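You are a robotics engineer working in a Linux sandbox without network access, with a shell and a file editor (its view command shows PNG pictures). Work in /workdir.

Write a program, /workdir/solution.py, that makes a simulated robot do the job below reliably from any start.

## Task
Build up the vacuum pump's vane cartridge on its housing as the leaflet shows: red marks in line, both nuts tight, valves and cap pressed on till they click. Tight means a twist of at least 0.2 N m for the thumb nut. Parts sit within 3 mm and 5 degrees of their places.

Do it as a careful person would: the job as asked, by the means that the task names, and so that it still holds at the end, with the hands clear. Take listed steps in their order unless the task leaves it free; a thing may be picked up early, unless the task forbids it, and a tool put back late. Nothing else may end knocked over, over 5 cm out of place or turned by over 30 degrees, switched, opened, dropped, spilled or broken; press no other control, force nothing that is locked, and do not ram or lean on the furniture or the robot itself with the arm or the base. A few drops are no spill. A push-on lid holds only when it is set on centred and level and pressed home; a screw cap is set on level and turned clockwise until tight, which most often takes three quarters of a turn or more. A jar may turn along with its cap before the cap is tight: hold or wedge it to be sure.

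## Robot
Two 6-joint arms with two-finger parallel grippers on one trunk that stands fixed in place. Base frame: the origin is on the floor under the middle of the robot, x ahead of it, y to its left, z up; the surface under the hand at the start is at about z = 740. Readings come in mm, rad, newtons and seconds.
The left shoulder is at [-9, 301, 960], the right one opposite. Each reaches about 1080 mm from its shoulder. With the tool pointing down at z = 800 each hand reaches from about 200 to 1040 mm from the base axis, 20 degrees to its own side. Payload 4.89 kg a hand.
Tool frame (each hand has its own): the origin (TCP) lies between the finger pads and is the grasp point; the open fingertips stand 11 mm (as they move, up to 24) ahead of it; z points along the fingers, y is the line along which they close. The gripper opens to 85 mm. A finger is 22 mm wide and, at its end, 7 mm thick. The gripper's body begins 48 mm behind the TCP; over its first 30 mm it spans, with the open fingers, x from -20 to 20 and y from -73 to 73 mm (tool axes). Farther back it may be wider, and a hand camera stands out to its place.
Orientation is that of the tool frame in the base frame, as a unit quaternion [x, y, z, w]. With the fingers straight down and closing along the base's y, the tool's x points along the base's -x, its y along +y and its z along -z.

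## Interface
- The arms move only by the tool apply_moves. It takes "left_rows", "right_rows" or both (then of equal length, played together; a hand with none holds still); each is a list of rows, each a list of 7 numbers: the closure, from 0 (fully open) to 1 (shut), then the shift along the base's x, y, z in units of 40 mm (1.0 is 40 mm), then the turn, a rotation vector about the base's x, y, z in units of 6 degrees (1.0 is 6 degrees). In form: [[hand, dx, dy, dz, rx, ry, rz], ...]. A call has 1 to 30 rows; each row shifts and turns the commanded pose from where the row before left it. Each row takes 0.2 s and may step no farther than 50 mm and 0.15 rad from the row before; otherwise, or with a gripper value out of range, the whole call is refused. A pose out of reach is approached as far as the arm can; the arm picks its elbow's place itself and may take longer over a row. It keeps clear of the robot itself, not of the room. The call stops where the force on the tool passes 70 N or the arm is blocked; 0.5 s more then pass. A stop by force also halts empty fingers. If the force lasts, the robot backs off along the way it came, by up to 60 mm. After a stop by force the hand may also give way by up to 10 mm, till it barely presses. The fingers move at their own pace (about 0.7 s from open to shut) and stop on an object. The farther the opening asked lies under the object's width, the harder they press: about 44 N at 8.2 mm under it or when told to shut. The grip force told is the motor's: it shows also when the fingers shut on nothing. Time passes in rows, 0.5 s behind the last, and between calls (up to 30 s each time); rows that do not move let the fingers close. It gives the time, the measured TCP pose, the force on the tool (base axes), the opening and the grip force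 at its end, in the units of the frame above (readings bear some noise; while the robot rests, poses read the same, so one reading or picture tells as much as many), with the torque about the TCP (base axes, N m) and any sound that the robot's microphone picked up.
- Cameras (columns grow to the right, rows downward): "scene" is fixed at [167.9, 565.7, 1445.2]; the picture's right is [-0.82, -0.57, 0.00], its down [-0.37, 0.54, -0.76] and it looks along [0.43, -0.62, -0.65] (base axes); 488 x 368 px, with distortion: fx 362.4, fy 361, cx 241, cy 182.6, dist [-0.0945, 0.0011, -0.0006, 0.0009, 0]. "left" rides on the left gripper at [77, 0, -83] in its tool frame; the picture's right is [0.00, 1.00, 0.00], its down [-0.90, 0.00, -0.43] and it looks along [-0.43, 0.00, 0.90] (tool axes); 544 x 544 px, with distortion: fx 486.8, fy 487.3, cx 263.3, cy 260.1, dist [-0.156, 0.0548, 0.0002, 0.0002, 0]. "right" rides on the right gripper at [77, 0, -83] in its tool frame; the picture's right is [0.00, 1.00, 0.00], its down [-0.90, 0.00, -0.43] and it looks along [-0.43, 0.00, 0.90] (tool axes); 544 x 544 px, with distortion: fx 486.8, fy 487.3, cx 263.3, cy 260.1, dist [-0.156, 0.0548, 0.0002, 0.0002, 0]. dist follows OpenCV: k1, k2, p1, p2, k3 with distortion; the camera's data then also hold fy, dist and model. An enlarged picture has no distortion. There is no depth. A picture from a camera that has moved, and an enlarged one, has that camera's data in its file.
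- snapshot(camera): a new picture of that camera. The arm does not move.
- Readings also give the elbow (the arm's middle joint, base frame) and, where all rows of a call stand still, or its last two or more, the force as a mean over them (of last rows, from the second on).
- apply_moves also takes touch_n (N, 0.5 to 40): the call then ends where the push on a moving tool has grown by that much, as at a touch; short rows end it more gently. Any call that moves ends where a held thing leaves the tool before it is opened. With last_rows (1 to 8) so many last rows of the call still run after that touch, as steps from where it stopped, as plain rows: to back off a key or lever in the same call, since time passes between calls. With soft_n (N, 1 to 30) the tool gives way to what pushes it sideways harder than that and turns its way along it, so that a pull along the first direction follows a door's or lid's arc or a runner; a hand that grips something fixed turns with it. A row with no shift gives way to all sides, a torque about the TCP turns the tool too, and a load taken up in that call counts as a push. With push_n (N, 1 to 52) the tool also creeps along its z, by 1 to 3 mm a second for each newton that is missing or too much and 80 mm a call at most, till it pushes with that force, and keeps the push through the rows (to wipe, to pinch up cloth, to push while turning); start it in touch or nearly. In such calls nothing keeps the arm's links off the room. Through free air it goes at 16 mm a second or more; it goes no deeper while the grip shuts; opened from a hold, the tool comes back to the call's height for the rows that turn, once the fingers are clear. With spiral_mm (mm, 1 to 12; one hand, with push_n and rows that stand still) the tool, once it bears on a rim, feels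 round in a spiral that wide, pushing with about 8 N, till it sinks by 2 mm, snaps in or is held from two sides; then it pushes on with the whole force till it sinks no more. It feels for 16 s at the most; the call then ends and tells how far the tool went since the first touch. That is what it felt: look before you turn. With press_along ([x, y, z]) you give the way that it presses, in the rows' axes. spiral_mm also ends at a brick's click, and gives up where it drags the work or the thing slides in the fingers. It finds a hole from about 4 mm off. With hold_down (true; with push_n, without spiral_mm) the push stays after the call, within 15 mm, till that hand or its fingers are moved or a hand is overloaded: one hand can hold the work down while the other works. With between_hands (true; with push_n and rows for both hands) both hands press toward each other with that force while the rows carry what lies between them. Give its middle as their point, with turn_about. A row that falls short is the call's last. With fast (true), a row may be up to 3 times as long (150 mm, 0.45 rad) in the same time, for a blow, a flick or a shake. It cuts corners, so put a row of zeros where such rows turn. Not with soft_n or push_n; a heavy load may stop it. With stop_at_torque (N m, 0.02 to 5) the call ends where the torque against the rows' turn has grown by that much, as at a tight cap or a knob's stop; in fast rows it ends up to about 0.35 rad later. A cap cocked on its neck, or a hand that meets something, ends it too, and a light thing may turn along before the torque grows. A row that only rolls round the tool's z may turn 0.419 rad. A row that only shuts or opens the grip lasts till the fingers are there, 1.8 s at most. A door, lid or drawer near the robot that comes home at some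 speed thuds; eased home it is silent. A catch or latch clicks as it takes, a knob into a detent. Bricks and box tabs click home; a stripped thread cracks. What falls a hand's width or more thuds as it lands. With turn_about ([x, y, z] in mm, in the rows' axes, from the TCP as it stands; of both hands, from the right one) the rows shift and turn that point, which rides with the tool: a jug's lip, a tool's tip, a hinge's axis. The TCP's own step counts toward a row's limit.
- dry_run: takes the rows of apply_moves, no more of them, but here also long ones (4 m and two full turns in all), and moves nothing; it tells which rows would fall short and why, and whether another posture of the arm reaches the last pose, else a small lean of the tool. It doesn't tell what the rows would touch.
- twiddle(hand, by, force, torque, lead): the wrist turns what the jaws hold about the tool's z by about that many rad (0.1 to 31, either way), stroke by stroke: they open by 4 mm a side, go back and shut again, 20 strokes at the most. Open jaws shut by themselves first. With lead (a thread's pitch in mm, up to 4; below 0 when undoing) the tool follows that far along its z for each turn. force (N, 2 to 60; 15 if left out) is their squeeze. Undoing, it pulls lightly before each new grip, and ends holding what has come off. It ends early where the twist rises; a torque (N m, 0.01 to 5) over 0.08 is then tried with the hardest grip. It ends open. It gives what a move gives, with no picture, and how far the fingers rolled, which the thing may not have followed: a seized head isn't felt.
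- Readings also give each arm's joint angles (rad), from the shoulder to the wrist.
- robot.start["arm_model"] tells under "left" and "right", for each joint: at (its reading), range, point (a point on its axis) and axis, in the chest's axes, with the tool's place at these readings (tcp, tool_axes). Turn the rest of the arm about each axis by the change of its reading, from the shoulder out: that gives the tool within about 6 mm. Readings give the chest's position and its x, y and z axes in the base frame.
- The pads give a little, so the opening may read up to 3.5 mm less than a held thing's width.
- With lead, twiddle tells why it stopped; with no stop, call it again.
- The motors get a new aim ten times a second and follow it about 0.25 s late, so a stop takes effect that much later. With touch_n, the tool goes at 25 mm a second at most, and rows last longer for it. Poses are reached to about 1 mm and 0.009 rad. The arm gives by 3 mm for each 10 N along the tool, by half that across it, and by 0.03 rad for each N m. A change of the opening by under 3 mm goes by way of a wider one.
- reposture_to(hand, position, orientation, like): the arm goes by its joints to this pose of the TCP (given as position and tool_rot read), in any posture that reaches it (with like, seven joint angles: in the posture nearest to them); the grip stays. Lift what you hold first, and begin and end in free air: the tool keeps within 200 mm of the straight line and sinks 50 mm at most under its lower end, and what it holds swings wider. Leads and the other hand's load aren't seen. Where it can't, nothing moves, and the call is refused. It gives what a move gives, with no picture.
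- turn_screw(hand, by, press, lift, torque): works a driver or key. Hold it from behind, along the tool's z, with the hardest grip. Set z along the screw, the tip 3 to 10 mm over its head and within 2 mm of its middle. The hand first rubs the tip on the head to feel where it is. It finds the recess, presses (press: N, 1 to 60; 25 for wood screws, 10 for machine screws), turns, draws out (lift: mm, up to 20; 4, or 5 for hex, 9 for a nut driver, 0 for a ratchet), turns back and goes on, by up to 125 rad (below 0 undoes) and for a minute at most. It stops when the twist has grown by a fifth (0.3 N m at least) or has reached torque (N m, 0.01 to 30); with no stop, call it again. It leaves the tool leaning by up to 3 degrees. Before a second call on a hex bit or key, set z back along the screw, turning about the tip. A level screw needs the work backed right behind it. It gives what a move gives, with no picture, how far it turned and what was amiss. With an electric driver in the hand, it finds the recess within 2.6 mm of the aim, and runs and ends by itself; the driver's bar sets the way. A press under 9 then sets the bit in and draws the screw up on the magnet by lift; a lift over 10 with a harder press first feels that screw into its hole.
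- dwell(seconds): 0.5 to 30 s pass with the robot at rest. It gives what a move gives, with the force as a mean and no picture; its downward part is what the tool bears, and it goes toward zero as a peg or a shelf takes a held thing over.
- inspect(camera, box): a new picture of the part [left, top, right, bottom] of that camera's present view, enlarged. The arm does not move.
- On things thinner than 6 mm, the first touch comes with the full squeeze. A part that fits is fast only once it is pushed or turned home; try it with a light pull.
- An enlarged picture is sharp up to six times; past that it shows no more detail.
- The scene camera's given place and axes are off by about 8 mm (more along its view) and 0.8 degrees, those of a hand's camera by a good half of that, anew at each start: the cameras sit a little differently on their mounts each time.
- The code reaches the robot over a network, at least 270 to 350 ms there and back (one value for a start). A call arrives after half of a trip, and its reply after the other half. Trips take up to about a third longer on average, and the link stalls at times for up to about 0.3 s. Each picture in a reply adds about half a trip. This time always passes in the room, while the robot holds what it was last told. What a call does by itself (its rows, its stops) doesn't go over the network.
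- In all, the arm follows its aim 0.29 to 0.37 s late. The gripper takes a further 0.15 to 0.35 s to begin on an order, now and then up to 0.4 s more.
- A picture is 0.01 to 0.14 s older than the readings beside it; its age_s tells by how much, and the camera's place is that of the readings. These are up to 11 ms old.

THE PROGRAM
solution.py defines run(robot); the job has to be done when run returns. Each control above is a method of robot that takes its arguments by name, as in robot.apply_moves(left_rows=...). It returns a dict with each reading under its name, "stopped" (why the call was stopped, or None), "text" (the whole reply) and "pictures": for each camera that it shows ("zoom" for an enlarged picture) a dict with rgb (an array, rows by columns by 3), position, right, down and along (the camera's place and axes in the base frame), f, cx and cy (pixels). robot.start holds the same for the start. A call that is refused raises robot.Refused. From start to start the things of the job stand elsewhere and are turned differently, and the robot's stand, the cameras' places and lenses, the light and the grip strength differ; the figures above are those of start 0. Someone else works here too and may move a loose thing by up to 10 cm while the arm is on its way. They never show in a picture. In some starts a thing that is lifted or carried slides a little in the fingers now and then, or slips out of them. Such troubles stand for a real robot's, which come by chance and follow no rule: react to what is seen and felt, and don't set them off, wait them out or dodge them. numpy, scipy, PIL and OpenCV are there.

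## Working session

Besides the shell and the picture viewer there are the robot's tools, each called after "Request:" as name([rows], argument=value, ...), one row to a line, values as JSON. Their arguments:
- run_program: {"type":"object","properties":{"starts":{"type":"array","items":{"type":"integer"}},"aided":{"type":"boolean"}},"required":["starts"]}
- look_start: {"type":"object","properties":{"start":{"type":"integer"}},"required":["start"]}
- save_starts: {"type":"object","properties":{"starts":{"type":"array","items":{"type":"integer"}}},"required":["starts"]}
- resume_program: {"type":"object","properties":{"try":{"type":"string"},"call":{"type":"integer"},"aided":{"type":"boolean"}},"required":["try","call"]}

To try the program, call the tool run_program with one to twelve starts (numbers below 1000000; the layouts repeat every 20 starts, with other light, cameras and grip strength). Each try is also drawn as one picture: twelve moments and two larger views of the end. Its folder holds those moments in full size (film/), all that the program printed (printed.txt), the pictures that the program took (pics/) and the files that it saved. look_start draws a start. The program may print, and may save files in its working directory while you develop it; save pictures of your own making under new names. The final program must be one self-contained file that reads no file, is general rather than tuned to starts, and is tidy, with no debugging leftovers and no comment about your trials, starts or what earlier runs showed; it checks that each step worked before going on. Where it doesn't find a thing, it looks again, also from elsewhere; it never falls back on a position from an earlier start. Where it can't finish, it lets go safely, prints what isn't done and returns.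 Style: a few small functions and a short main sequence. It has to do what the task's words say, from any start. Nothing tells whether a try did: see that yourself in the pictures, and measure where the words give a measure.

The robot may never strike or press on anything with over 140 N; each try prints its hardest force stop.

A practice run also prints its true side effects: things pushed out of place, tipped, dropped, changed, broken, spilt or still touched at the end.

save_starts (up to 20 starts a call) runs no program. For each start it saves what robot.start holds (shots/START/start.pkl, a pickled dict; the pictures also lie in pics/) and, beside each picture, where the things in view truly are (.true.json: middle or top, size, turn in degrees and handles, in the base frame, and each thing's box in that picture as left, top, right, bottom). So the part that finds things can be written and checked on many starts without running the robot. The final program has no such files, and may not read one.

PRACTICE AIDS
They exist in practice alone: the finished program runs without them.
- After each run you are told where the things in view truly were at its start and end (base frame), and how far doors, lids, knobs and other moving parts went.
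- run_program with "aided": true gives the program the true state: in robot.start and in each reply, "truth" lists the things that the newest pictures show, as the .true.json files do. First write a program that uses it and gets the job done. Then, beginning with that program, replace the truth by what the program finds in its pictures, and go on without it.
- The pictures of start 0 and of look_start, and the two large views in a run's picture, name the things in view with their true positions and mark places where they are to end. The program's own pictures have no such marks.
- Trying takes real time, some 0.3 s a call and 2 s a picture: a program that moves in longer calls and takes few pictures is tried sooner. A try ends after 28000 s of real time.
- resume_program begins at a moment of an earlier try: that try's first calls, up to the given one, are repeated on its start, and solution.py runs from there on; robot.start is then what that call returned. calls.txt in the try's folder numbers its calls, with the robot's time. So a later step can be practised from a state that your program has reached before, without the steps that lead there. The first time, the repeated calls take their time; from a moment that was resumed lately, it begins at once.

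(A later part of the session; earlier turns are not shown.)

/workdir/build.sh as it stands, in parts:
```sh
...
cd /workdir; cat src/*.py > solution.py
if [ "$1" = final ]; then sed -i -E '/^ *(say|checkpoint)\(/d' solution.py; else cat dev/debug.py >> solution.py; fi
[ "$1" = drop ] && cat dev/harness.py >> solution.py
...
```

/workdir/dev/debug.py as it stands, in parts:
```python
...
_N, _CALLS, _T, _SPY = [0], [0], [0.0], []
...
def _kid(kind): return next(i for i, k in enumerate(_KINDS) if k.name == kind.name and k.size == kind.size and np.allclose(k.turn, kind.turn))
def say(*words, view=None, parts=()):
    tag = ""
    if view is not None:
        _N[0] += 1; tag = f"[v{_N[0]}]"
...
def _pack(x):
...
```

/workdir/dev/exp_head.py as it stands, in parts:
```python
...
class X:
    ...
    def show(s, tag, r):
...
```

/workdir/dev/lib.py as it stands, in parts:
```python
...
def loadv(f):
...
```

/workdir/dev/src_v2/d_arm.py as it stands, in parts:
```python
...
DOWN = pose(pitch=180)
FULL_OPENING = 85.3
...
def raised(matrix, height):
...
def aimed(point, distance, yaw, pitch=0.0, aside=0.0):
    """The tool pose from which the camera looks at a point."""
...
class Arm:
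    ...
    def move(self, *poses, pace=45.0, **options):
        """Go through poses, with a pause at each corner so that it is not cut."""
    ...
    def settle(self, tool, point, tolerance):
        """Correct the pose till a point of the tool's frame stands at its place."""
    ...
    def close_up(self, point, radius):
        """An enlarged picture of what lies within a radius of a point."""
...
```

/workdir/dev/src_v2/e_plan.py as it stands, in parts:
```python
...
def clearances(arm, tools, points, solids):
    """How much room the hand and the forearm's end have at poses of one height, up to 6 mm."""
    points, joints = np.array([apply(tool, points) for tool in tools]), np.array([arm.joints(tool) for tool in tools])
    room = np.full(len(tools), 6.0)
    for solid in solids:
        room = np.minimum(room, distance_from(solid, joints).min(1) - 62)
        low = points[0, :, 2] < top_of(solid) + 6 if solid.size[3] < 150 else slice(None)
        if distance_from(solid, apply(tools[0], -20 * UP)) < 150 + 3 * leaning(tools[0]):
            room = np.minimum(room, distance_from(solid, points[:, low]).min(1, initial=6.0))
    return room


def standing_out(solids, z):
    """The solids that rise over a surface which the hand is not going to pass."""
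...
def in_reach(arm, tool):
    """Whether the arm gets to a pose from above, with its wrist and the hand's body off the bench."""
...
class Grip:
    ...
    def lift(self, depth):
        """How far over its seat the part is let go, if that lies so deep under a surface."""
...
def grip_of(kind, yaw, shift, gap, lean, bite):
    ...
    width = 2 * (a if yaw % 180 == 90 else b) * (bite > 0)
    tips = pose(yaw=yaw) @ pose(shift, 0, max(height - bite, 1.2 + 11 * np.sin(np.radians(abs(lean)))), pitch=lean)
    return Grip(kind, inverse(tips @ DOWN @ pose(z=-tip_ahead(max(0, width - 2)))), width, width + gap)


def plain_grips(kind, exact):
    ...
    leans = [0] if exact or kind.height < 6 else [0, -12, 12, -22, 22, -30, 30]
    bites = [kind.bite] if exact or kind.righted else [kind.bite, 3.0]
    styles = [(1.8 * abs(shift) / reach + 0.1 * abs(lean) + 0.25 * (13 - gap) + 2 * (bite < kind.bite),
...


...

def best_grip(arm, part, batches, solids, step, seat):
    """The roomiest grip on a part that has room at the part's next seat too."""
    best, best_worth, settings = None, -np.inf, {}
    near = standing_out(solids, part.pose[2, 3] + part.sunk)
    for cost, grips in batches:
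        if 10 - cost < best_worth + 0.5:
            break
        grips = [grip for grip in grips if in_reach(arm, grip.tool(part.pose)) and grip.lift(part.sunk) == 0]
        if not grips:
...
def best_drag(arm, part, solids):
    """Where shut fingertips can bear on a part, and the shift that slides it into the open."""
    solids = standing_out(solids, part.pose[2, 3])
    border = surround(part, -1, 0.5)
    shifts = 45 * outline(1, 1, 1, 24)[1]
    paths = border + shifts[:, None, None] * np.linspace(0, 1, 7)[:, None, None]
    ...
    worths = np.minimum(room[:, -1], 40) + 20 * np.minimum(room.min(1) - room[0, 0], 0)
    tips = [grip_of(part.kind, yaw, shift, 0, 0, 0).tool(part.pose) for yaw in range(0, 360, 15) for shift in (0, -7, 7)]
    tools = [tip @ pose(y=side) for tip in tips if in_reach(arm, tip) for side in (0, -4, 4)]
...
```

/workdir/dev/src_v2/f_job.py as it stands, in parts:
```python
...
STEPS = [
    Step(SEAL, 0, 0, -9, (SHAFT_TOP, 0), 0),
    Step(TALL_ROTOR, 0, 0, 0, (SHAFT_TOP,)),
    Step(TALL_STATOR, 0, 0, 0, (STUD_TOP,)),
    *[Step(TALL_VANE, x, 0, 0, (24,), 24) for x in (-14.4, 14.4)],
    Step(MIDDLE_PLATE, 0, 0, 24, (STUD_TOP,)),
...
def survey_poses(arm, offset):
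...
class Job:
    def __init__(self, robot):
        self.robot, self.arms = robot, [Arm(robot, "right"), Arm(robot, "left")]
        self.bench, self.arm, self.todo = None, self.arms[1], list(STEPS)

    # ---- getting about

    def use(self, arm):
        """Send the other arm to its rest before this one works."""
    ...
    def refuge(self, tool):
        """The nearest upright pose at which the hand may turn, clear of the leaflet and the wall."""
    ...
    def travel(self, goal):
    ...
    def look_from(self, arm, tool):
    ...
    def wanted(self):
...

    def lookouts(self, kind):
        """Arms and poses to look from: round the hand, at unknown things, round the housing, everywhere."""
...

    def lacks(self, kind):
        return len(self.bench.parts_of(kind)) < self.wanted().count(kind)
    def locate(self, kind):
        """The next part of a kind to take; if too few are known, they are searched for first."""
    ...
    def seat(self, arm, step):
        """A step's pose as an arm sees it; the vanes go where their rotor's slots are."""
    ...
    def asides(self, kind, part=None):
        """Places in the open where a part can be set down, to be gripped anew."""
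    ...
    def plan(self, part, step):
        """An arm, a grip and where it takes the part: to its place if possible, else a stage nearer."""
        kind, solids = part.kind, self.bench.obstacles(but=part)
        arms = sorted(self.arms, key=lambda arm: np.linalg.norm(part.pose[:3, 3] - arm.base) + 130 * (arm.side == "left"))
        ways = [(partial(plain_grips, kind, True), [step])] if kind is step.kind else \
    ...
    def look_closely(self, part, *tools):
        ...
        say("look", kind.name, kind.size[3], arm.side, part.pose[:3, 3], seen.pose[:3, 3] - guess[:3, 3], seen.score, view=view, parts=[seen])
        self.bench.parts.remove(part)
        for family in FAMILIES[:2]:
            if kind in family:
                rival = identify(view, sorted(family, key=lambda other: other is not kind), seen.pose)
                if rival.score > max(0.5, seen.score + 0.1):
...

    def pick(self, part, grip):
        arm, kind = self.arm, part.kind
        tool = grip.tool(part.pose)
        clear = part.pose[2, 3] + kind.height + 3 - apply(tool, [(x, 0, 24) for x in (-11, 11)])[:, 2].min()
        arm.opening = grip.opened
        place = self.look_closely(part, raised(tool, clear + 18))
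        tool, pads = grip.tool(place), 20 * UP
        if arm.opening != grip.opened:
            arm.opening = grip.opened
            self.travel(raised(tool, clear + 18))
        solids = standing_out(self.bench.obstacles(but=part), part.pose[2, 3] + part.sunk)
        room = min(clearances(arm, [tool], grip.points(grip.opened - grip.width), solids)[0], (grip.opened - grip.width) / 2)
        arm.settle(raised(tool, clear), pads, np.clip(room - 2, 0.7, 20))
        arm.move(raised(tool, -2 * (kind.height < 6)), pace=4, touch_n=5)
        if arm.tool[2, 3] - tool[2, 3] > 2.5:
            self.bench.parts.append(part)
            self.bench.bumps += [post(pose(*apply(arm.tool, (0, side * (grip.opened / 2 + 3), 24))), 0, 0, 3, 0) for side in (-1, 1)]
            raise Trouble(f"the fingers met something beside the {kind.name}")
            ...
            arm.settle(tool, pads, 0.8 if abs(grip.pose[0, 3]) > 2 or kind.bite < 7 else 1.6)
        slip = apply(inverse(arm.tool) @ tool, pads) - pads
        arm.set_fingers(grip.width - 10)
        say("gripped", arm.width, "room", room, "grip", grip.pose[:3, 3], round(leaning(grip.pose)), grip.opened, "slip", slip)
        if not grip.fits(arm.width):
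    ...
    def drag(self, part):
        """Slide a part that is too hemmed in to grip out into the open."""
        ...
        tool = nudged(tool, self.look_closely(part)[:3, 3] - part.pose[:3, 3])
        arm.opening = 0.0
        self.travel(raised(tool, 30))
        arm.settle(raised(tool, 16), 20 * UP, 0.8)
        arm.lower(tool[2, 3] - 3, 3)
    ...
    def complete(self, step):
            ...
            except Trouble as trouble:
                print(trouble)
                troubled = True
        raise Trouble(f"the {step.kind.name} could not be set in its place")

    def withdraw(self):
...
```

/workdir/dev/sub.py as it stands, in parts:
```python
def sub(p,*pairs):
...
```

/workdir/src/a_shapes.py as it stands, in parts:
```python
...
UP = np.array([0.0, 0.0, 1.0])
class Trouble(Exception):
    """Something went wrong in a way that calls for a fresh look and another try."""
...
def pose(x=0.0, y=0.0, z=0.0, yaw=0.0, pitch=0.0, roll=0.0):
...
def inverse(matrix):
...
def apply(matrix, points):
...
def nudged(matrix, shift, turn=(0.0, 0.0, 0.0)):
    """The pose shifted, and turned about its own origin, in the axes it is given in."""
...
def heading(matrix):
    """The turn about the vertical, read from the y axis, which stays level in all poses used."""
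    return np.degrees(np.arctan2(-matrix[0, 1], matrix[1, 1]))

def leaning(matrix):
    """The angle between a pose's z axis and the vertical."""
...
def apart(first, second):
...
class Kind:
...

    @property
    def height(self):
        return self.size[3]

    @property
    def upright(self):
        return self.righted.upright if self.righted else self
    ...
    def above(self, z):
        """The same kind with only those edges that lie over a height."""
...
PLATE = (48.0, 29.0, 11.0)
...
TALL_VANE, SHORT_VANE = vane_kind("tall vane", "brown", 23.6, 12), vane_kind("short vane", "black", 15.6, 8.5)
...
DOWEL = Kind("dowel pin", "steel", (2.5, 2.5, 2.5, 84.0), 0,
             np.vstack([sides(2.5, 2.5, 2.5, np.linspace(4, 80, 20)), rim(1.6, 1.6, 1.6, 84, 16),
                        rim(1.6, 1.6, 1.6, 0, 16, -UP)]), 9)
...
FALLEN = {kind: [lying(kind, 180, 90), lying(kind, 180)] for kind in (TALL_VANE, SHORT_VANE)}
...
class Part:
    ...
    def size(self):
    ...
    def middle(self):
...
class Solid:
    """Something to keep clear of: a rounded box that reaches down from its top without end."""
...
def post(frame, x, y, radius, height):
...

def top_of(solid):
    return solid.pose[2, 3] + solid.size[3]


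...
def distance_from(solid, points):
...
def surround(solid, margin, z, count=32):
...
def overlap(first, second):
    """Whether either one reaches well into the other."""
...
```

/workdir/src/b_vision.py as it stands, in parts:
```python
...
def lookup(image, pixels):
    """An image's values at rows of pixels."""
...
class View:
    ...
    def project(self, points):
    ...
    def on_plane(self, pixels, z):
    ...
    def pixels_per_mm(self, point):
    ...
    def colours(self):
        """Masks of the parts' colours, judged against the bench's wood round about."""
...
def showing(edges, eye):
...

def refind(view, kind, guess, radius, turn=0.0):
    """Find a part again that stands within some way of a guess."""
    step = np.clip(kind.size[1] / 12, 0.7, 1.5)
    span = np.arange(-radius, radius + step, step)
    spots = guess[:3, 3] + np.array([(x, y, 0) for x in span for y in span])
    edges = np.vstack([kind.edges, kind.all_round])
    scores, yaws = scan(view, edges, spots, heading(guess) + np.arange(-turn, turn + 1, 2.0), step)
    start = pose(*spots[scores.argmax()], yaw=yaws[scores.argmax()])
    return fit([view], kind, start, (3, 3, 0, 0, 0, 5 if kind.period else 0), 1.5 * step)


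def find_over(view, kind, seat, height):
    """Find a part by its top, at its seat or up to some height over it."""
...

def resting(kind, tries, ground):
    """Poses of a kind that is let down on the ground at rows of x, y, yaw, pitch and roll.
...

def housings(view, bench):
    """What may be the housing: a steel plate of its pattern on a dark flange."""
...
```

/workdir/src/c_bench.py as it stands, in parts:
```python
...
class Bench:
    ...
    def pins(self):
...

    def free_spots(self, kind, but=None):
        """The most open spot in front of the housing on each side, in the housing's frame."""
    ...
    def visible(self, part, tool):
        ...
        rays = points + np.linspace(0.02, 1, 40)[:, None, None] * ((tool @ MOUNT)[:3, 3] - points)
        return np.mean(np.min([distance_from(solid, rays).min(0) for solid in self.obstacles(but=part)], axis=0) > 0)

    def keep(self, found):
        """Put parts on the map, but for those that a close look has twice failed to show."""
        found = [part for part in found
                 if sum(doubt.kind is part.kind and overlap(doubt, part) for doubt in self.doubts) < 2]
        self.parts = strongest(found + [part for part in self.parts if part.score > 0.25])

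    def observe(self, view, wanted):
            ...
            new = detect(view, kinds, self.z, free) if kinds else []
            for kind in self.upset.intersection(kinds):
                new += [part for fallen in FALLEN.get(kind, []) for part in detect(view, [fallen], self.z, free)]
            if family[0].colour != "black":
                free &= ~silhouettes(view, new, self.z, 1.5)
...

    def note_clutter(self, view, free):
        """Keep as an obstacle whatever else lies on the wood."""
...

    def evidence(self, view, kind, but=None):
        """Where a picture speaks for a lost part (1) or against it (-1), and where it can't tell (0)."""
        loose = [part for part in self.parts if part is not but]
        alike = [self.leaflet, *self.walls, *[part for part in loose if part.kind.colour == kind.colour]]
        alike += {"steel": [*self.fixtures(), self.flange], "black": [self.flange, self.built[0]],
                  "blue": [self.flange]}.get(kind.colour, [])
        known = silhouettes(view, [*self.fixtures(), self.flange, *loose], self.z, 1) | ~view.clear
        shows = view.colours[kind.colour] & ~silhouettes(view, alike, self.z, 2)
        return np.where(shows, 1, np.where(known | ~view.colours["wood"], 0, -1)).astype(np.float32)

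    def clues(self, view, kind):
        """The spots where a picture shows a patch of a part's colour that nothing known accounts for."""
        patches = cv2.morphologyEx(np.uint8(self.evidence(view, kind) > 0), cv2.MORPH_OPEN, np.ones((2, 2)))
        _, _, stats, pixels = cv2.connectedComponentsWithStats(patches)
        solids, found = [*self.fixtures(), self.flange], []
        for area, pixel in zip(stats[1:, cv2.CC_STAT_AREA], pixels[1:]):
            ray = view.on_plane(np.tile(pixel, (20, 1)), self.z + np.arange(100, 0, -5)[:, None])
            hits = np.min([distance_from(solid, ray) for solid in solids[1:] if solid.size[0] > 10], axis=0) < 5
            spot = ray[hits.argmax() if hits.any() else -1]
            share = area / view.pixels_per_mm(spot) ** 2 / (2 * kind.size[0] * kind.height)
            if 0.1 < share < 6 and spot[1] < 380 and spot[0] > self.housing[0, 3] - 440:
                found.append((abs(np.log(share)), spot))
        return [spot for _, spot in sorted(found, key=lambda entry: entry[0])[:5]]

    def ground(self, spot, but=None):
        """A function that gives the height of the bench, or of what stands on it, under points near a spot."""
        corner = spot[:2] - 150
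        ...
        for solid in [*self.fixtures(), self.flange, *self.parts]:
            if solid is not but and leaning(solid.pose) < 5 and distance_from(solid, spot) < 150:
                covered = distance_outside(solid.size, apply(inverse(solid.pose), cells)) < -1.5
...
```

View /tmp/a.png

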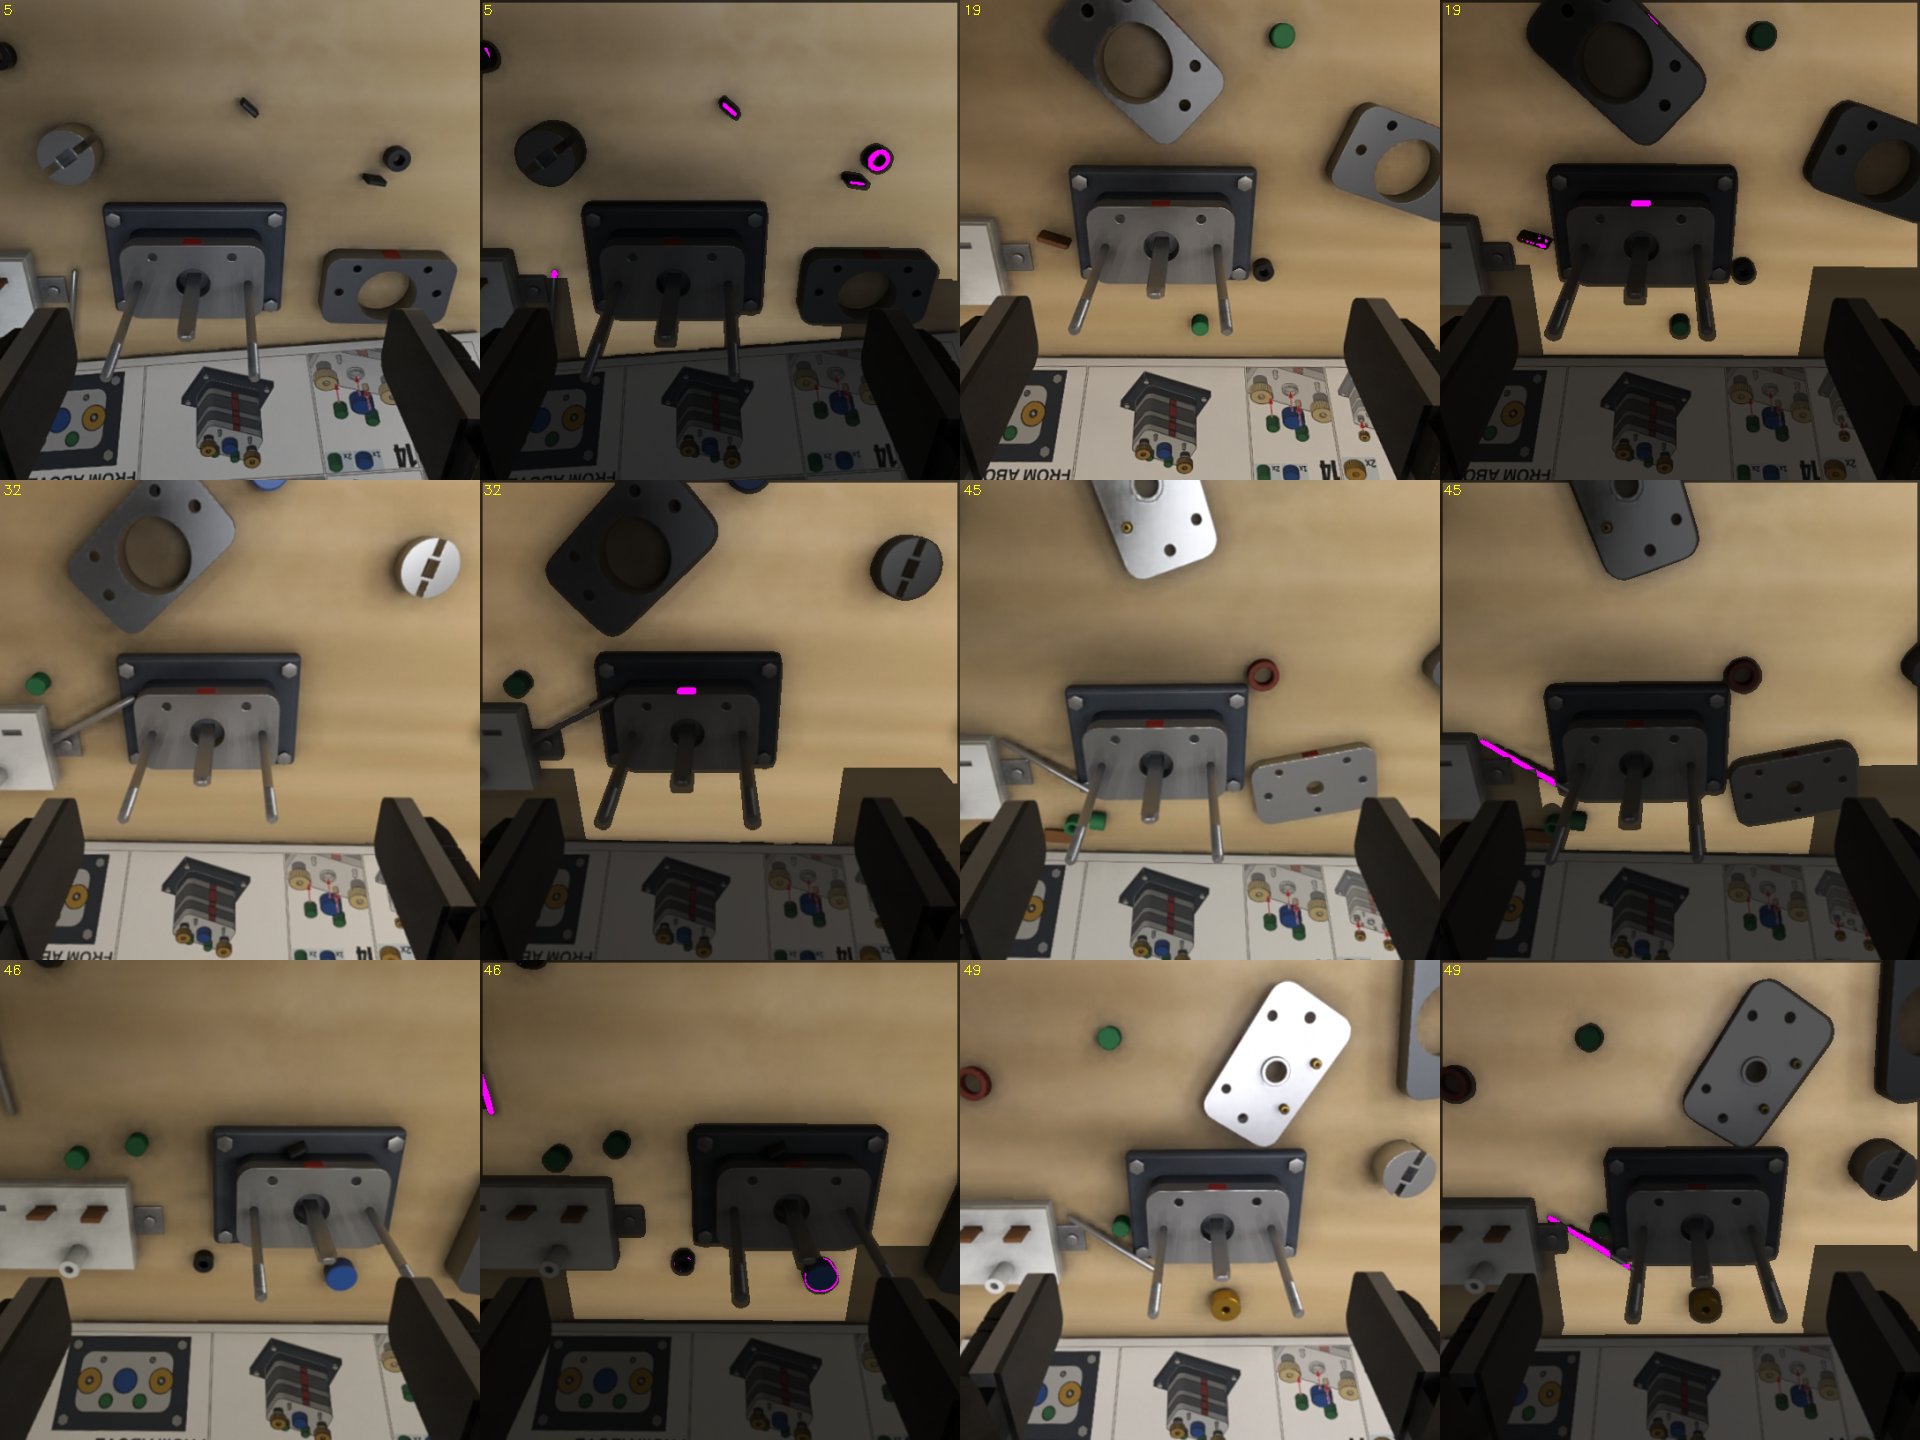

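```bash
cd /workdir; export OMP_NUM_THREADS=1 OPENBLAS_NUM_THREADS=1; cat > /tmp/t.py <<'E'
exec(open('/workdir/dev/lib.py').read())
_,v,(p,)=loadv('runs/014_start50/v008.pkl'); g=nudged(p.pose,[0.03,3.76,0]); k=TALL_VANE.above(3)
for name,e in (('edges',k.edges),('shell',k.all_round)):
  for dx in (-.7,0,.7):
    spots=g[:3,3]+np.array([(dx,y,0) for y in np.arange(-4.2,4.3,.7)])
    print(name,dx,scan(v,e,spots,heading(g)+np.arange(-6,7,2.),.7)[0])
for y in (-4,0,1):
    s=fit([v],k,nudged(g,[0,y,0]),(3,3,0,0,0,5),1.05); print(s.pose[:3,3]-g[:3,3],s.score)
    s=fit([v],k,nudged(g,[0,y,0]),(3,3,0,2,2,5),1.05); print('   ',s.pose[:3,3]-g[:3,3],s.score,leaning(s.pose))
E
python3 /tmp/t.py
```

```text
edges -0.7 [0.15 0.17 0.18 0.18 0.18 0.2  0.22 0.24 0.21 0.21 0.17 0.18 0.17]
edges 0 [0.43 0.42 0.43 0.42 0.41 0.42 0.45 0.48 0.4  0.39 0.34 0.31 0.28]
edges 0.7 [0.27 0.26 0.25 0.22 0.2  0.19 0.21 0.25 0.19 0.16 0.15 0.14 0.12]
shell -0.7 [0.24 0.25 0.26 0.27 0.28 0.3  0.33 0.37 0.36 0.36 0.34 0.34 0.36]
shell 0 [0.47 0.48 0.49 0.51 0.51 0.51 0.49 0.51 0.46 0.43 0.41 0.4  0.39]
shell 0.7 [0.32 0.31 0.32 0.33 0.36 0.37 0.38 0.42 0.39 0.35 0.33 0.31 0.3 ]
[-0.01 -4.17  0.  ] 0.6881297167656321
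    [-0.17 -3.21  0.  ] 0.688508869934355 2.2971070255380783
[-0.08  0.29  0.  ] 0.7367996882612157
    [-0.68  2.2   0.  ] 0.8259984310783729 4.431176925971932
[-0.08  0.29  0.  ] 0.7362359635726188
    [-0.03  2.24  0.  ] 0.8631364121513996 4.259912974872088
```

```bash
cd /workdir; export OMP_NUM_THREADS=1 OPENBLAS_NUM_THREADS=1; python3 - <<'E'
exec(open('dev/sub.py').read())
sub('src/a_shapes.py',
'''def top_of(solid):
    return solid.pose[2, 3] + solid.size[3]
''','''def rise(solid):
    """How far the highest corner of a leaning solid's top lies over the top's middle."""
    return abs(solid.pose[2, :2]) @ solid.size[:2]


def top_of(solid):
    return solid.pose[2, 3] + solid.size[3] + rise(solid)
''',
'''    """The turn about the vertical, read from the y axis, which stays level in all poses used."""
''','''    """The turn about the vertical, read from the y axis, which is the one that leans least."""
''')

s=open('src/b_vision.py').read()
a=s.index('def refind('); b=s.index('def find_over(')
s=s[:a]+'''def refind(view, kind, guess, radius, turn=0.0):
    """Find a part again that stands within some way of a guess."""
    step = np.clip(kind.size[1] / 12, 0.7, 1.5)
    span = np.arange(-radius, radius + step, step)
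    shifts = np.array([(x, y, 0) for x in span for y in span])
    edges = np.vstack([kind.edges, kind.all_round]) @ guess[:3, :3].T
    scores, yaws = scan(view, edges, guess[:3, 3] + shifts, np.arange(-turn, turn + 1, 2.0), step)
    best = np.argmax(scores - 0.08 * np.linalg.norm(shifts, axis=1) / radius)
    return fit([view], kind, nudged(guess, shifts[best], yaws[best] * UP), (3, 3, 0, 0, 0, 5 * bool(kind.period)), 1.5 * step)


'''+s[b:]
a=s.index('def resting('); b=s.index('def housings(')
s=s[:a]+'''def skin(kind, margin):
    """Points at a margin from the sides of a kind's body, in the kind's frame."""
    body = Part(kind, np.eye(4)).body
    heights = np.linspace(1, body.size[3] - 1, int(body.size[3] / 8) + 2).clip(body.kind.neck)
    return np.vstack([surround(body, margin, z, 8) for z in heights])


def resting(kind, tries, ground):
    """Origins and turns of a kind that is let down on the ground at rows of x, y, yaw, pitch and roll."""
    turns = Rotation.from_euler("ZYX", tries[:, 2:], degrees=True).as_matrix()
    origins = tries[:, :3] * [1, 1, 0] - turns[..., 2] * kind.height / 2
    points = skin(kind, 0) @ turns.swapaxes(1, 2) + origins[:, None]
    origins[:, 2] += (ground(points) - points[..., 2]).max(1)
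    return origins, turns


def evolve(views, evidence, kind, spot, radius, ground):
    """The likeliest pose near a spot of a kind that may lean, by a search that narrows round by round."""
    chance, length, tilts = np.random.default_rng(0), max(kind.size[0], 12), np.array([1, not kind.round])
    tries = np.c_[spot[:2] + chance.uniform(-radius, radius, (6000, 2)), chance.uniform(0, 360, 6000),
                  chance.normal(0, 16, (6000, 2)) * tilts * (chance.random((6000, 1)) < 0.6)]
    for spread in np.geomspace(3, 0.3, 12):
        origins, turns = resting(kind, tries, ground)
        inside = skin(kind, -1.3) @ turns.swapaxes(1, 2) + origins[:, None]
        scores = np.mean([lookup(signs, view.project(inside)).mean(1) for view, signs in zip(views, evidence)], axis=0)
        best = np.argsort(-scores)[:500]
        scores = 0.15 * spread * scores[best] - 0.001 * np.hypot(*tries[best, 3:].T) + np.mean(
            [matches(view, blurred_edges(view, spot, 0.4 * spread), kind.all_round, origins[best], turns[best])
             for view in views], axis=0)
        best = best[np.argsort(-scores)[:50]]
        steps = chance.normal(0, spread, (550, 5)) * np.r_[0.6, 0.6, 50 / length, tilts * 70 / length]
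        way = np.radians(np.tile(tries[best, 2], 11))
        steps[:, :2] += np.c_[np.cos(way), np.sin(way)] * chance.normal(0, spread * (length - 12) / 10, (550, 1))
        leader, tries = best[0], np.vstack([tries[best], np.tile(tries[best], (11, 1)) + steps])
        tries[:, 3:] = tries[:, 3:].clip(-48, 48)
    return pose(*origins[leader], *tries[0, 2:])


def polish(views, kind, guess, ground):
    """Fit a kind that may lean to several pictures; gives the part and how many edges it accounts for."""
    shape = replace(kind, edges=kind.all_round)
    part = fit(views, shape, guess, (1, 1, 1, 3 * (not kind.round), 3, 3), 1, guess, kind.height / 2 * UP)
    level = pose(*part.middle[:2], ground(part.middle[None, None])[0, 0], heading(part.pose))
    if rise(part) < 1.5 and abs(level[2, 3] - part.pose[2, 3]) < 2.5:
        part = fit(views, shape, level, (1, 1, 0, 0, 0, 3), 1)
    scores = np.array([fit([view], shape, part.pose, (0.3, 0.3, 0.3, 0, 0, 0), 0.7).score for view in views])
    counts = [showing(shape.edges, apply(inverse(part.pose), view.pose[:3, 3])).sum() for view in views]
    return Part(kind, part.pose, np.sort(scores)[-2:].mean()), (scores - 0.3) @ counts


def find_fallen(views, evidence, kind, spot, radius, ground):
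    """A part near a spot in whichever of its postures accounts for the most edges."""
    postures = [kind] * (kind is not DOWEL) + FALLEN.get(kind, [])
    found = [polish(views, each, evolve(views, evidence, each, spot, radius, ground), ground) for each in postures]
    say("postures", [(round(gain), round(float(p.score), 2), round(leaning(p.pose))) for p, gain in found])
    part = max(found, key=lambda entry: entry[1])[0]
    inside = apply(part.pose, skin(part.kind, -1.3))
    share = max(view.share(view.colours[kind.colour], inside) for view in views)
    say("colour", [round(float(view.share(view.colours[kind.colour], inside)), 2) for view in views])
    if part.kind is kind and kind.size[0] > 15 and not rise(part):
        part = settle_guess(views[len(views) // 2], kind, part.pose)
    return replace(part, score=part.score * (share > 0.35))


'''+s[b:]
open('src/b_vision.py','w').write(s)
sub('src/a_shapes.py','''    @property
    def all_round(self):''','''    @property
    def round(self):
        return self.upright.size[2] == self.upright.size[1]

    @property
    def all_round(self):''')

s=open('src/c_bench.py').read()
a=s.index('    def evidence('); b=s.index('    def ground(')
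s=s[:a]+'''    def evidence(self, view, kind, but=None):
        """Where a picture speaks for a lost part (1) or against it (-1), and where it can't tell (0)."""
        loose = [part for part in self.parts if part is not but and part.score > 0.6]
        fixed = [*self.fixtures(), self.flange]
        red_marks = post(self.floor, 0, -PLATE[1], 7, top_of(self.top()) - self.z)
        alike = [self.leaflet, *self.walls, *loose, red_marks, *[part for part in self.built if part.size[:3] != PLATE]]
        alike += {"steel": fixed, "black": fixed, "blue": [self.flange, self.built[0]]}.get(kind.colour, [])
        shows = cv2.morphologyEx(np.uint8(view.colours[kind.colour]), cv2.MORPH_CLOSE, np.ones((5, 5))) > 0
        bare = view.colours["wood"] & ~silhouettes(view, fixed + loose, self.z, 1)
        return np.float32(np.where(shows & ~silhouettes(view, alike, self.z, 2), 1, -1 * bare))

    def clues(self, view, kind):
        """The spots where a picture shows a patch of a part's colour that nothing known accounts for."""
        patches = cv2.morphologyEx(np.uint8(self.evidence(view, kind) > 0), cv2.MORPH_OPEN, np.ones((3, 3)))
        _, _, stats, pixels = cv2.connectedComponentsWithStats(patches)
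        supports, found = [self.flange, self.rack, self.top()], []
        for area, pixel in zip(stats[1:, cv2.CC_STAT_AREA], pixels[1:]):
            ray = view.on_plane(np.tile(pixel, (24, 1)), self.z + np.arange(120, 0, -5)[:, None])
            hits = np.min([distance_from(support, ray - 5 * UP) for support in supports], axis=0) < 0
            spot = ray[hits.argmax() if hits.any() else -1]
            share = area / view.pixels_per_mm(spot) ** 2 / (2 * kind.size[0] * kind.height)
            if 0.1 < share < 6 and spot[1] < 380 and spot[0] > self.housing[0, 3] - 440 and not self.doubted(kind, spot):
                found.append((abs(np.log(share)), spot))
        return [spot for _, spot in sorted(found, key=lambda entry: entry[0])[:4]]

'''+s[b:]
open('src/c_bench.py','w').write(s)
sub('src/c_bench.py',
'''    def free_spots(self''','''    def around(self, part):
        """What the hand has to keep clear of as it takes a part."""
        if rise(part):
            return [*self.obstacles(but=part), Solid(raised(self.floor, -1), (2000, 2000, 1, 0))]
        return standing_out(self.obstacles(but=part), part.pose[2, 3] + part.sunk)

    def free_spots(self''',
'''        return np.mean(np.min([distance_from(solid, rays).min(0) for solid in self.obstacles(but=part)], axis=0) > 0)
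''','''        room = np.min([distance_from(solid, rays).min(0) for solid in self.obstacles(but=part)], axis=0)
        local = apply(inverse(tool @ MOUNT), points)
        return np.mean((room > 0) & (abs(local[:, :2]).max(1) < 0.5 * local[:, 2]))

    def doubted(self, kind, spot):
        """Whether a close look has twice failed to show a kind at a spot."""
        return sum(other is kind.upright and np.linalg.norm((at - spot)[:2]) < 12 for other, at in self.doubts) > 1

    def strike(self, part):
        """Take a part off the map that is not as it seemed."""
        self.parts = [other for other in self.parts if other is not part]
        self.doubts.append((part.kind.upright, part.middle))
''',
'''        """Put parts on the map, but for those that a close look has twice failed to show."""
        found = [part for part in found
                 if sum(doubt.kind is part.kind and overlap(doubt, part) for doubt in self.doubts) < 2]
''','''        found = [part for part in found if not self.doubted(part.kind, part.middle)]
''',
'''            for kind in self.upset.intersection(kinds):
                new += [part for fallen in FALLEN.get(kind, []) for part in detect(view, [fallen], self.z, free)]
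''','',
'''            if solid is not but and leaning(solid.pose) < 5 and''','''            if solid is not but and rise(solid) < 1 and''')

sub('src/e_plan.py',
'''    """How much room the hand and the forearm's end have at poses of one height, up to 6 mm."""
''','''    """How much room the hand and the forearm's end have at some poses near one another, up to 6 mm."""
''',
'''    room = np.full(len(tools), 6.0)
''','''    room, lowest, span = np.full(len(tools), 6.0), points[..., 2].min(0), 150 + 3 * max(map(leaning, tools))
''',
'''        low = points[0, :, 2] < top_of(solid) + 6 if solid.size[3] < 150 else slice(None)
        if distance_from(solid, apply(tools[0], -20 * UP)) < 150 + 3 * leaning(tools[0]):
            room = np.minimum(room, distance_from(solid, points[:, low]).min(1, initial=6.0))
''','''        if distance_from(solid, apply(tools[0], -20 * UP)) < span:
            room = np.minimum(room, distance_from(solid, points[:, lowest < top_of(solid) + 6]).min(1, initial=6.0))
''',
'''    tips = pose(yaw=yaw) @ pose(shift, 0, max(height - bite, 1.2 + 11 * np.sin(np.radians(abs(lean)))), pitch=lean)
''','''    lowest = (1.2 if height > 6 else 0.3) + 11 * np.sin(np.radians(abs(lean)))
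    tips = pose(yaw=yaw) @ pose(shift, 0, max(height - bite, lowest), pitch=lean)
''',
'''[kind.bite, 3.0]''','''[kind.bite, 4.0]''',
'''def best_grip(arm, part, batches, solids, step, seat):''','''def best_grip(arm, part, batches, bench, step, seat):''',
'''    near = standing_out(solids, part.pose[2, 3] + part.sunk)
''','''    near, solids = bench.around(part), bench.obstacles(but=part)
''',
'''grip.lift(part.sunk) == 0]''','''grip.lift(part.sunk) < 0.6]''',
'''    solids = standing_out(solids, part.pose[2, 3])
    border = surround(part, -1, 0.5)
''','''    solids, border = standing_out(solids, part.pose[2, 3] - rise(part)), surround(part, -1, 0.5)
    level = pose(*apply(part.pose, part.size[3] * UP) - part.size[3] * UP, heading(part.pose))
''',
'''    tips = [grip_of(part.kind, yaw, shift, 0, 0, 0).tool(part.pose) for yaw''','''    tips = [grip_of(part.kind, yaw, shift, 0, 0, 0).tool(level) for yaw''')

s=open('src/f_job.py').read()
a=s.index('    def lookouts('); b=s.index('    def lacks(')
s=s[:a]+'''    def nearest(self, point):
        """Take the arm into use that looks best at a point."""
        self.use(self.arms[int(point[1] > 100)])
        return self.arm

    def vantage(self, part, yaws, *tools):
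        """Of some tool poses and those that look at a part from some sides, the first with a good view."""
        aims = [self.refuge(self.above(aimed(part.pose[:3, 3], 230, yaw))) for yaw in yaws]
        return max([*tools, *filter(self.arm.reaches, aims)], default=None,
                   key=lambda tool: min(0.7, self.bench.visible(part, tool)))

    def examine(self, part, radius):
        """See from three sides how a part lies that is thought to be within a radius of some pose."""
        arm, bench, views = self.nearest(part.middle), self.bench, []
        for yaws in ((-90, -130, -50), (0, -25, 25), (90, 130, 50)):
            if (tool := self.vantage(part, yaws)) is not None:
                arm.opening = FULL_OPENING
                self.travel(tool)
                views.append(arm.close_up(part.middle, max(part.size[0], part.size[3] / 2) + radius + 10))
        seen = bench.make_out(views, part.kind.upright, part.middle, radius, part) if views else replace(part, score=0)
        say("examined", part.kind.name, part.middle, radius, seen.kind.size[3], seen.middle, round(leaning(seen.pose)), seen.score, views=views, parts=[seen], ctx=(self, part, radius))
        bench.parts = [other for other in bench.parts if other is not part]
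        if seen.score > 0.5:
            bench.keep([replace(seen, score=max(seen.score, 0.7))])
        if not any(other.pose is seen.pose for other in bench.parts):
            return bench.strike(part)
        return next(other for other in bench.parts if other.pose is seen.pose)

    def lookouts(self, kind):
        """Arms and poses to look from: round the hand and its last pick, at unknown things, everywhere."""
        unknown = [thing.pose for thing in self.bench.clutter if thing.pose[1, 3] < 340
                   and abs(max(thing.size[:2]) - max(kind.size[0], kind.height / 2)) < 12]
        spots = [(self.arm.tool, (0,)), (self.site, (0, 80, -80)), *[(spot, (0,)) for spot in unknown],
                 (self.bench.housing, (0, 80, -80))]
        for spot, yaws in spots:
            arm = self.nearest(spot[:3, 3])
            yield from ((arm, self.refuge(aimed([*spot[:2, 3], self.bench.z], 350, yaw))) for yaw in yaws)
        for offset in (0, 40):
            for arm in sorted(self.arms, key=lambda arm: arm is not self.arm):
                yield from ((arm, tool) for tool in survey_poses(arm, offset))

    def search(self, view, kind):
        """Go over a picture for a kind in any posture, enlarging the fixtures and what has its colour."""
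        arm, bench, clues = self.arm, self.bench, []
        bench.upset.add(kind)
        bench.observe(view, self.wanted())
        say("search", kind.name, [(p.kind.size, p.pose[:3, 3].round(), round(float(p.score), 2)) for p in bench.parts_of(kind)], np.array(bench.clues(view, kind)).round().tolist(), view=view, parts=bench.parts)
        for spot in bench.clues(view, kind) * self.lacks(kind):
            clues += bench.clues(arm.close_up(spot, max(kind.size[0], kind.height / 2) + 22), kind)[:1]
        for fixture, supports in ((bench.rack, [bench.rack]), (bench.flange, [bench.flange, bench.top()])):
            if self.lacks(kind) and not clues and bench.in_view(view, fixture):
                close = arm.close_up(apply(fixture.pose, 25 * UP), fixture.size[0] + 25)
                for support in supports:
                    bench.search_top(close, support, [kind, *FALLEN.get(kind, [])])
                bench.keep(bench.racked_pins(close) * (kind is DOWEL))
                say("search", kind.name, [(p.kind.size, p.pose[:3, 3].round(), round(float(p.score), 2)) for p in bench.parts_of(kind)], view=close, parts=bench.parts)
        shape = FALLEN[kind][0] if kind is DOWEL else kind
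        for spot in clues:
            if self.lacks(kind):
                self.examine(Part(shape, pose(*spot - shape.height / 2 * UP)), 8 + shape.size[0] / 2)

'''+s[b:]
a=s.index('        kind, solids = part.kind, self.bench.obstacles(but=part)\n'); b=s.index('    def pick(')
s=s[:a]+'''        kind, ways = part.kind, [(partial(plain_grips, part.kind, False), self.asides(part.kind, part))]
        if kind.righted:
            ways.insert(0, (partial(turning_grips, kind), [step] * (step.kind is DOWEL) + self.asides(kind.righted, part)))
        elif not rise(part):
            ways.insert(0, (partial(plain_grips, kind, True), [step]))
        arms = sorted(self.arms, key=lambda arm: np.linalg.norm(part.pose[:3, 3] - arm.base) + 130 * (arm.side == "left"))
        for batches, goals in ways:
            for goal, arm in product(goals, arms):
                if grip := best_grip(arm, part, batches(), self.bench, goal, self.seat(arm, goal)):
                    return arm, grip, goal
        return min(arms, key=lambda arm: not in_reach(arm, raised(pose(*part.pose[:3, 3]) @ DOWN, 40))), None, None

    # ---- taking a part

    def revisit(self, part, step):
        """A part as it lies now, since it may have been moved or knocked over; None if it is gone."""
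        if step.kind in self.bench.upset and not part.sunk:
            return self.examine(part, 8)
        arm, grip, _ = self.plan(part, step)
        self.use(arm)
        upright = grip and leaning(grip.pose) < 5
        hover = self.above(grip.tool(part.pose)) if upright else self.refuge(self.above(aimed(part.pose[:3, 3], 230, 0)))
        self.bench.observe(self.look_from(arm, hover), self.wanted())
        return min(self.bench.parts_of(step.kind), key=lambda other: apart(other.pose, part.pose), default=None)

    def fetch(self, step):
        """Take up a part for a step; gives where it is to go, or None if it had to be freed first."""
        part = self.revisit(self.locate(step.kind), step)
        if part is None:
            raise Trouble(f"the {step.kind.name} is no longer there")
        arm, grip, goal = self.plan(part, step)
        say("plan", part.kind.size, part.pose[:3, 3], heading(part.pose), arm.side, grip and ("turn" if grip.turned else "plain"), "direct" if goal is step else goal and (goal.x, goal.y))
        self.use(arm)
        self.site = part.pose
        if grip:
            self.pick(part, grip)
        else:
            self.drag(part)
        return goal

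    def look_closely(self, part, *tools):
        """A part's exact pose, seen from a given pose or a better one; a fallen part's is known already."""
        arm, kind = self.arm, part.kind
        guess = raised(part.pose, arm.housing[2, 3] - self.bench.housing[2, 3])
        if kind.righted or rise(part):
            return guess
        tool = self.vantage(part, (0, 45, -45, 90, -90, 130, -130), *tools)
        if not any(tool is given for given in tools):
            arm.opening = FULL_OPENING
        self.travel(tool)
        view = arm.close_up(apply(guess, max(0.7 * kind.height, kind.height - 12) * UP), kind.size[0] + 16)
        seen = refind(view, kind.above(max(part.sunk - 1, kind.height - 36)), guess, 4, 6 if kind.period else 0)
        say("look", kind.name, kind.size[3], arm.side, part.pose[:3, 3], seen.pose[:3, 3] - guess[:3, 3], seen.score, view=view, parts=[seen])
        for family in FAMILIES[:2]:
            if kind in family:
                rival = identify(view, sorted(family, key=lambda other: other is not kind), seen.pose)
                if rival.score > max(0.5, seen.score + 0.1):
                    self.bench.parts.remove(part)
                    self.bench.keep([rival])
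                    raise Trouble(f"the {kind.name} is not as it seemed to be")
        if seen.score < 0.42:
            self.bench.strike(part)
            raise Trouble(f"the {kind.name} is not where it seemed to be")
        return seen.pose

'''+s[b:]
open('src/f_job.py','w').write(s)
sub('src/f_job.py',
'''        self.bench, self.arm, self.todo = None, self.arms[1], list(STEPS)
''','''        self.bench, self.arm, self.todo = None, self.arms[1], list(STEPS)
        self.site = self.arm.tool  # where a part was last taken from
''',
'''        tool = grip.tool(part.pose)
        clear = part.pose[2, 3] + kind.height + 3 - apply(tool, [(x, 0, 24) for x in (-11, 11)])[:, 2].min()
        arm.opening = grip.opened
        place = self.look_closely(part, raised(tool, clear + 18))
        tool, pads = grip.tool(place), 20 * UP
        if arm.opening != grip.opened:
            arm.opening = grip.opened
            self.travel(raised(tool, clear + 18))
        solids = standing_out(self.bench.obstacles(but=part), part.pose[2, 3] + part.sunk)
        room = min(clearances(arm, [tool], grip.points(grip.opened - grip.width), solids)[0], (grip.opened - grip.width) / 2)
        arm.settle(raised(tool, clear), pads, np.clip(room - 2, 0.7, 20))
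        arm.move(raised(tool, -2 * (kind.height < 6)), pace=4, touch_n=5)
        if arm.tool[2, 3] - tool[2, 3] > 2.5:
            self.bench.parts.append(part)
''','''        clear = kind.height + 3 - apply(inverse(grip.pose), [(x, 0, 24) for x in (-11, 11)])[:, 2].min()
        gap, pads, arm.opening = grip.opened - grip.width, 20 * UP, grip.opened
        place = self.look_closely(part, raised(grip.tool(part.pose), clear + 18))
        tool, over = grip.tool(place), grip.tool(place @ pose(z=clear))
        if arm.opening != grip.opened or kind.righted or rise(part):
            arm.opening = grip.opened
            self.travel(raised(over, 18))
        room = min(clearances(arm, [tool], grip.points(gap), self.bench.around(part))[0], gap / 2)
        arm.settle(over, pads, np.clip(room - 2, 0.7, 20))
        arm.move(raised(tool, -2 * (kind.height < 6)), pace=4, touch_n=5)
        if arm.tool[2, 3] - tool[2, 3] > 2.5:
''',
'''        slip = apply(inverse(arm.tool) @ tool, pads) - pads
''','''        slip = apply(inverse(arm.tool) @ tool, pads) - pads
        self.bench.parts.remove(part)
''',
'''            self.bench.parts.remove(part)
            self.bench.doubts.append(part)
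            raise Trouble(f"there is no room''','''            self.bench.strike(part)
            raise Trouble(f"there is no room''',
'''        arm.opening = 0.0
        self.travel(raised(tool, 30))
''','''        self.bench.parts.remove(part)
        arm.opening = 0.0
        self.travel(raised(tool, 30))
''',
'''                print(trouble)
                troubled = True
''','''                print(trouble)
                self.bench.upset.add(step.kind)
                troubled = True
''')
sub('src/c_bench.py','''    def note_clutter(self''','''    def racked_pins(self, view):
        return [pin for pin in self.pins() if refind(view, DOWEL.above(48), pin.pose, 3).score > 0.42]

    def note_clutter(self''')
sub('dev/debug.py','def say(*words, view=None, parts=()):\n    tag = ""\n','''def say(*words, view=None, parts=(), views=(), ctx=None):
    tag = ""
    if ctx:
        job, part, radius = ctx; tag = f"[e{_CALLS[0]}]"
        pickle.dump(dict(bench={k: _pack(v) for k, v in vars(job.bench).items()}, part=_pack(part), index=next((i for i, p in enumerate(job.bench.parts) if p is part), None), radius=radius, seen=_pack(parts[0]), truth=_SPY[0].truth,
                         views=[(v.picture, v.camera.error, v.camera.scale, v.camera.offset, v.camera.wood) for v in views]), open(f"e{_CALLS[0]:04d}.pkl", "wb"))
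        tag += " T:" + str([(t["centre"], t.get("tilt")) for t in _SPY[0].truth or [] if t["name"] == words[1]])
''')
E
grep -n "rise(" src/*.py | head -30
```

```text
src/a_shapes.py:295:def rise(solid):
src/a_shapes.py:301:    return solid.pose[2, 3] + solid.size[3] + rise(solid)
src/b_vision.py:402:    if rise(part) < 1.5 and abs(level[2, 3] - part.pose[2, 3]) < 2.5:
src/b_vision.py:418:    if part.kind is kind and kind.size[0] > 15 and not rise(part):
src/c_bench.py:97:        if rise(part):
src/c_bench.py:212:            if solid is not but and rise(solid) < 1 and distance_from(solid, spot) < 150:
src/e_plan.py:190:    solids, border = standing_out(solids, part.pose[2, 3] - rise(part)), surround(part, -1, 0.5)
src/f_job.py:217:        elif not rise(part):
src/f_job.py:258:        if kind.righted or rise(part):
src/f_job.py:285:        if arm.opening != grip.opened or kind.righted or rise(part):
```

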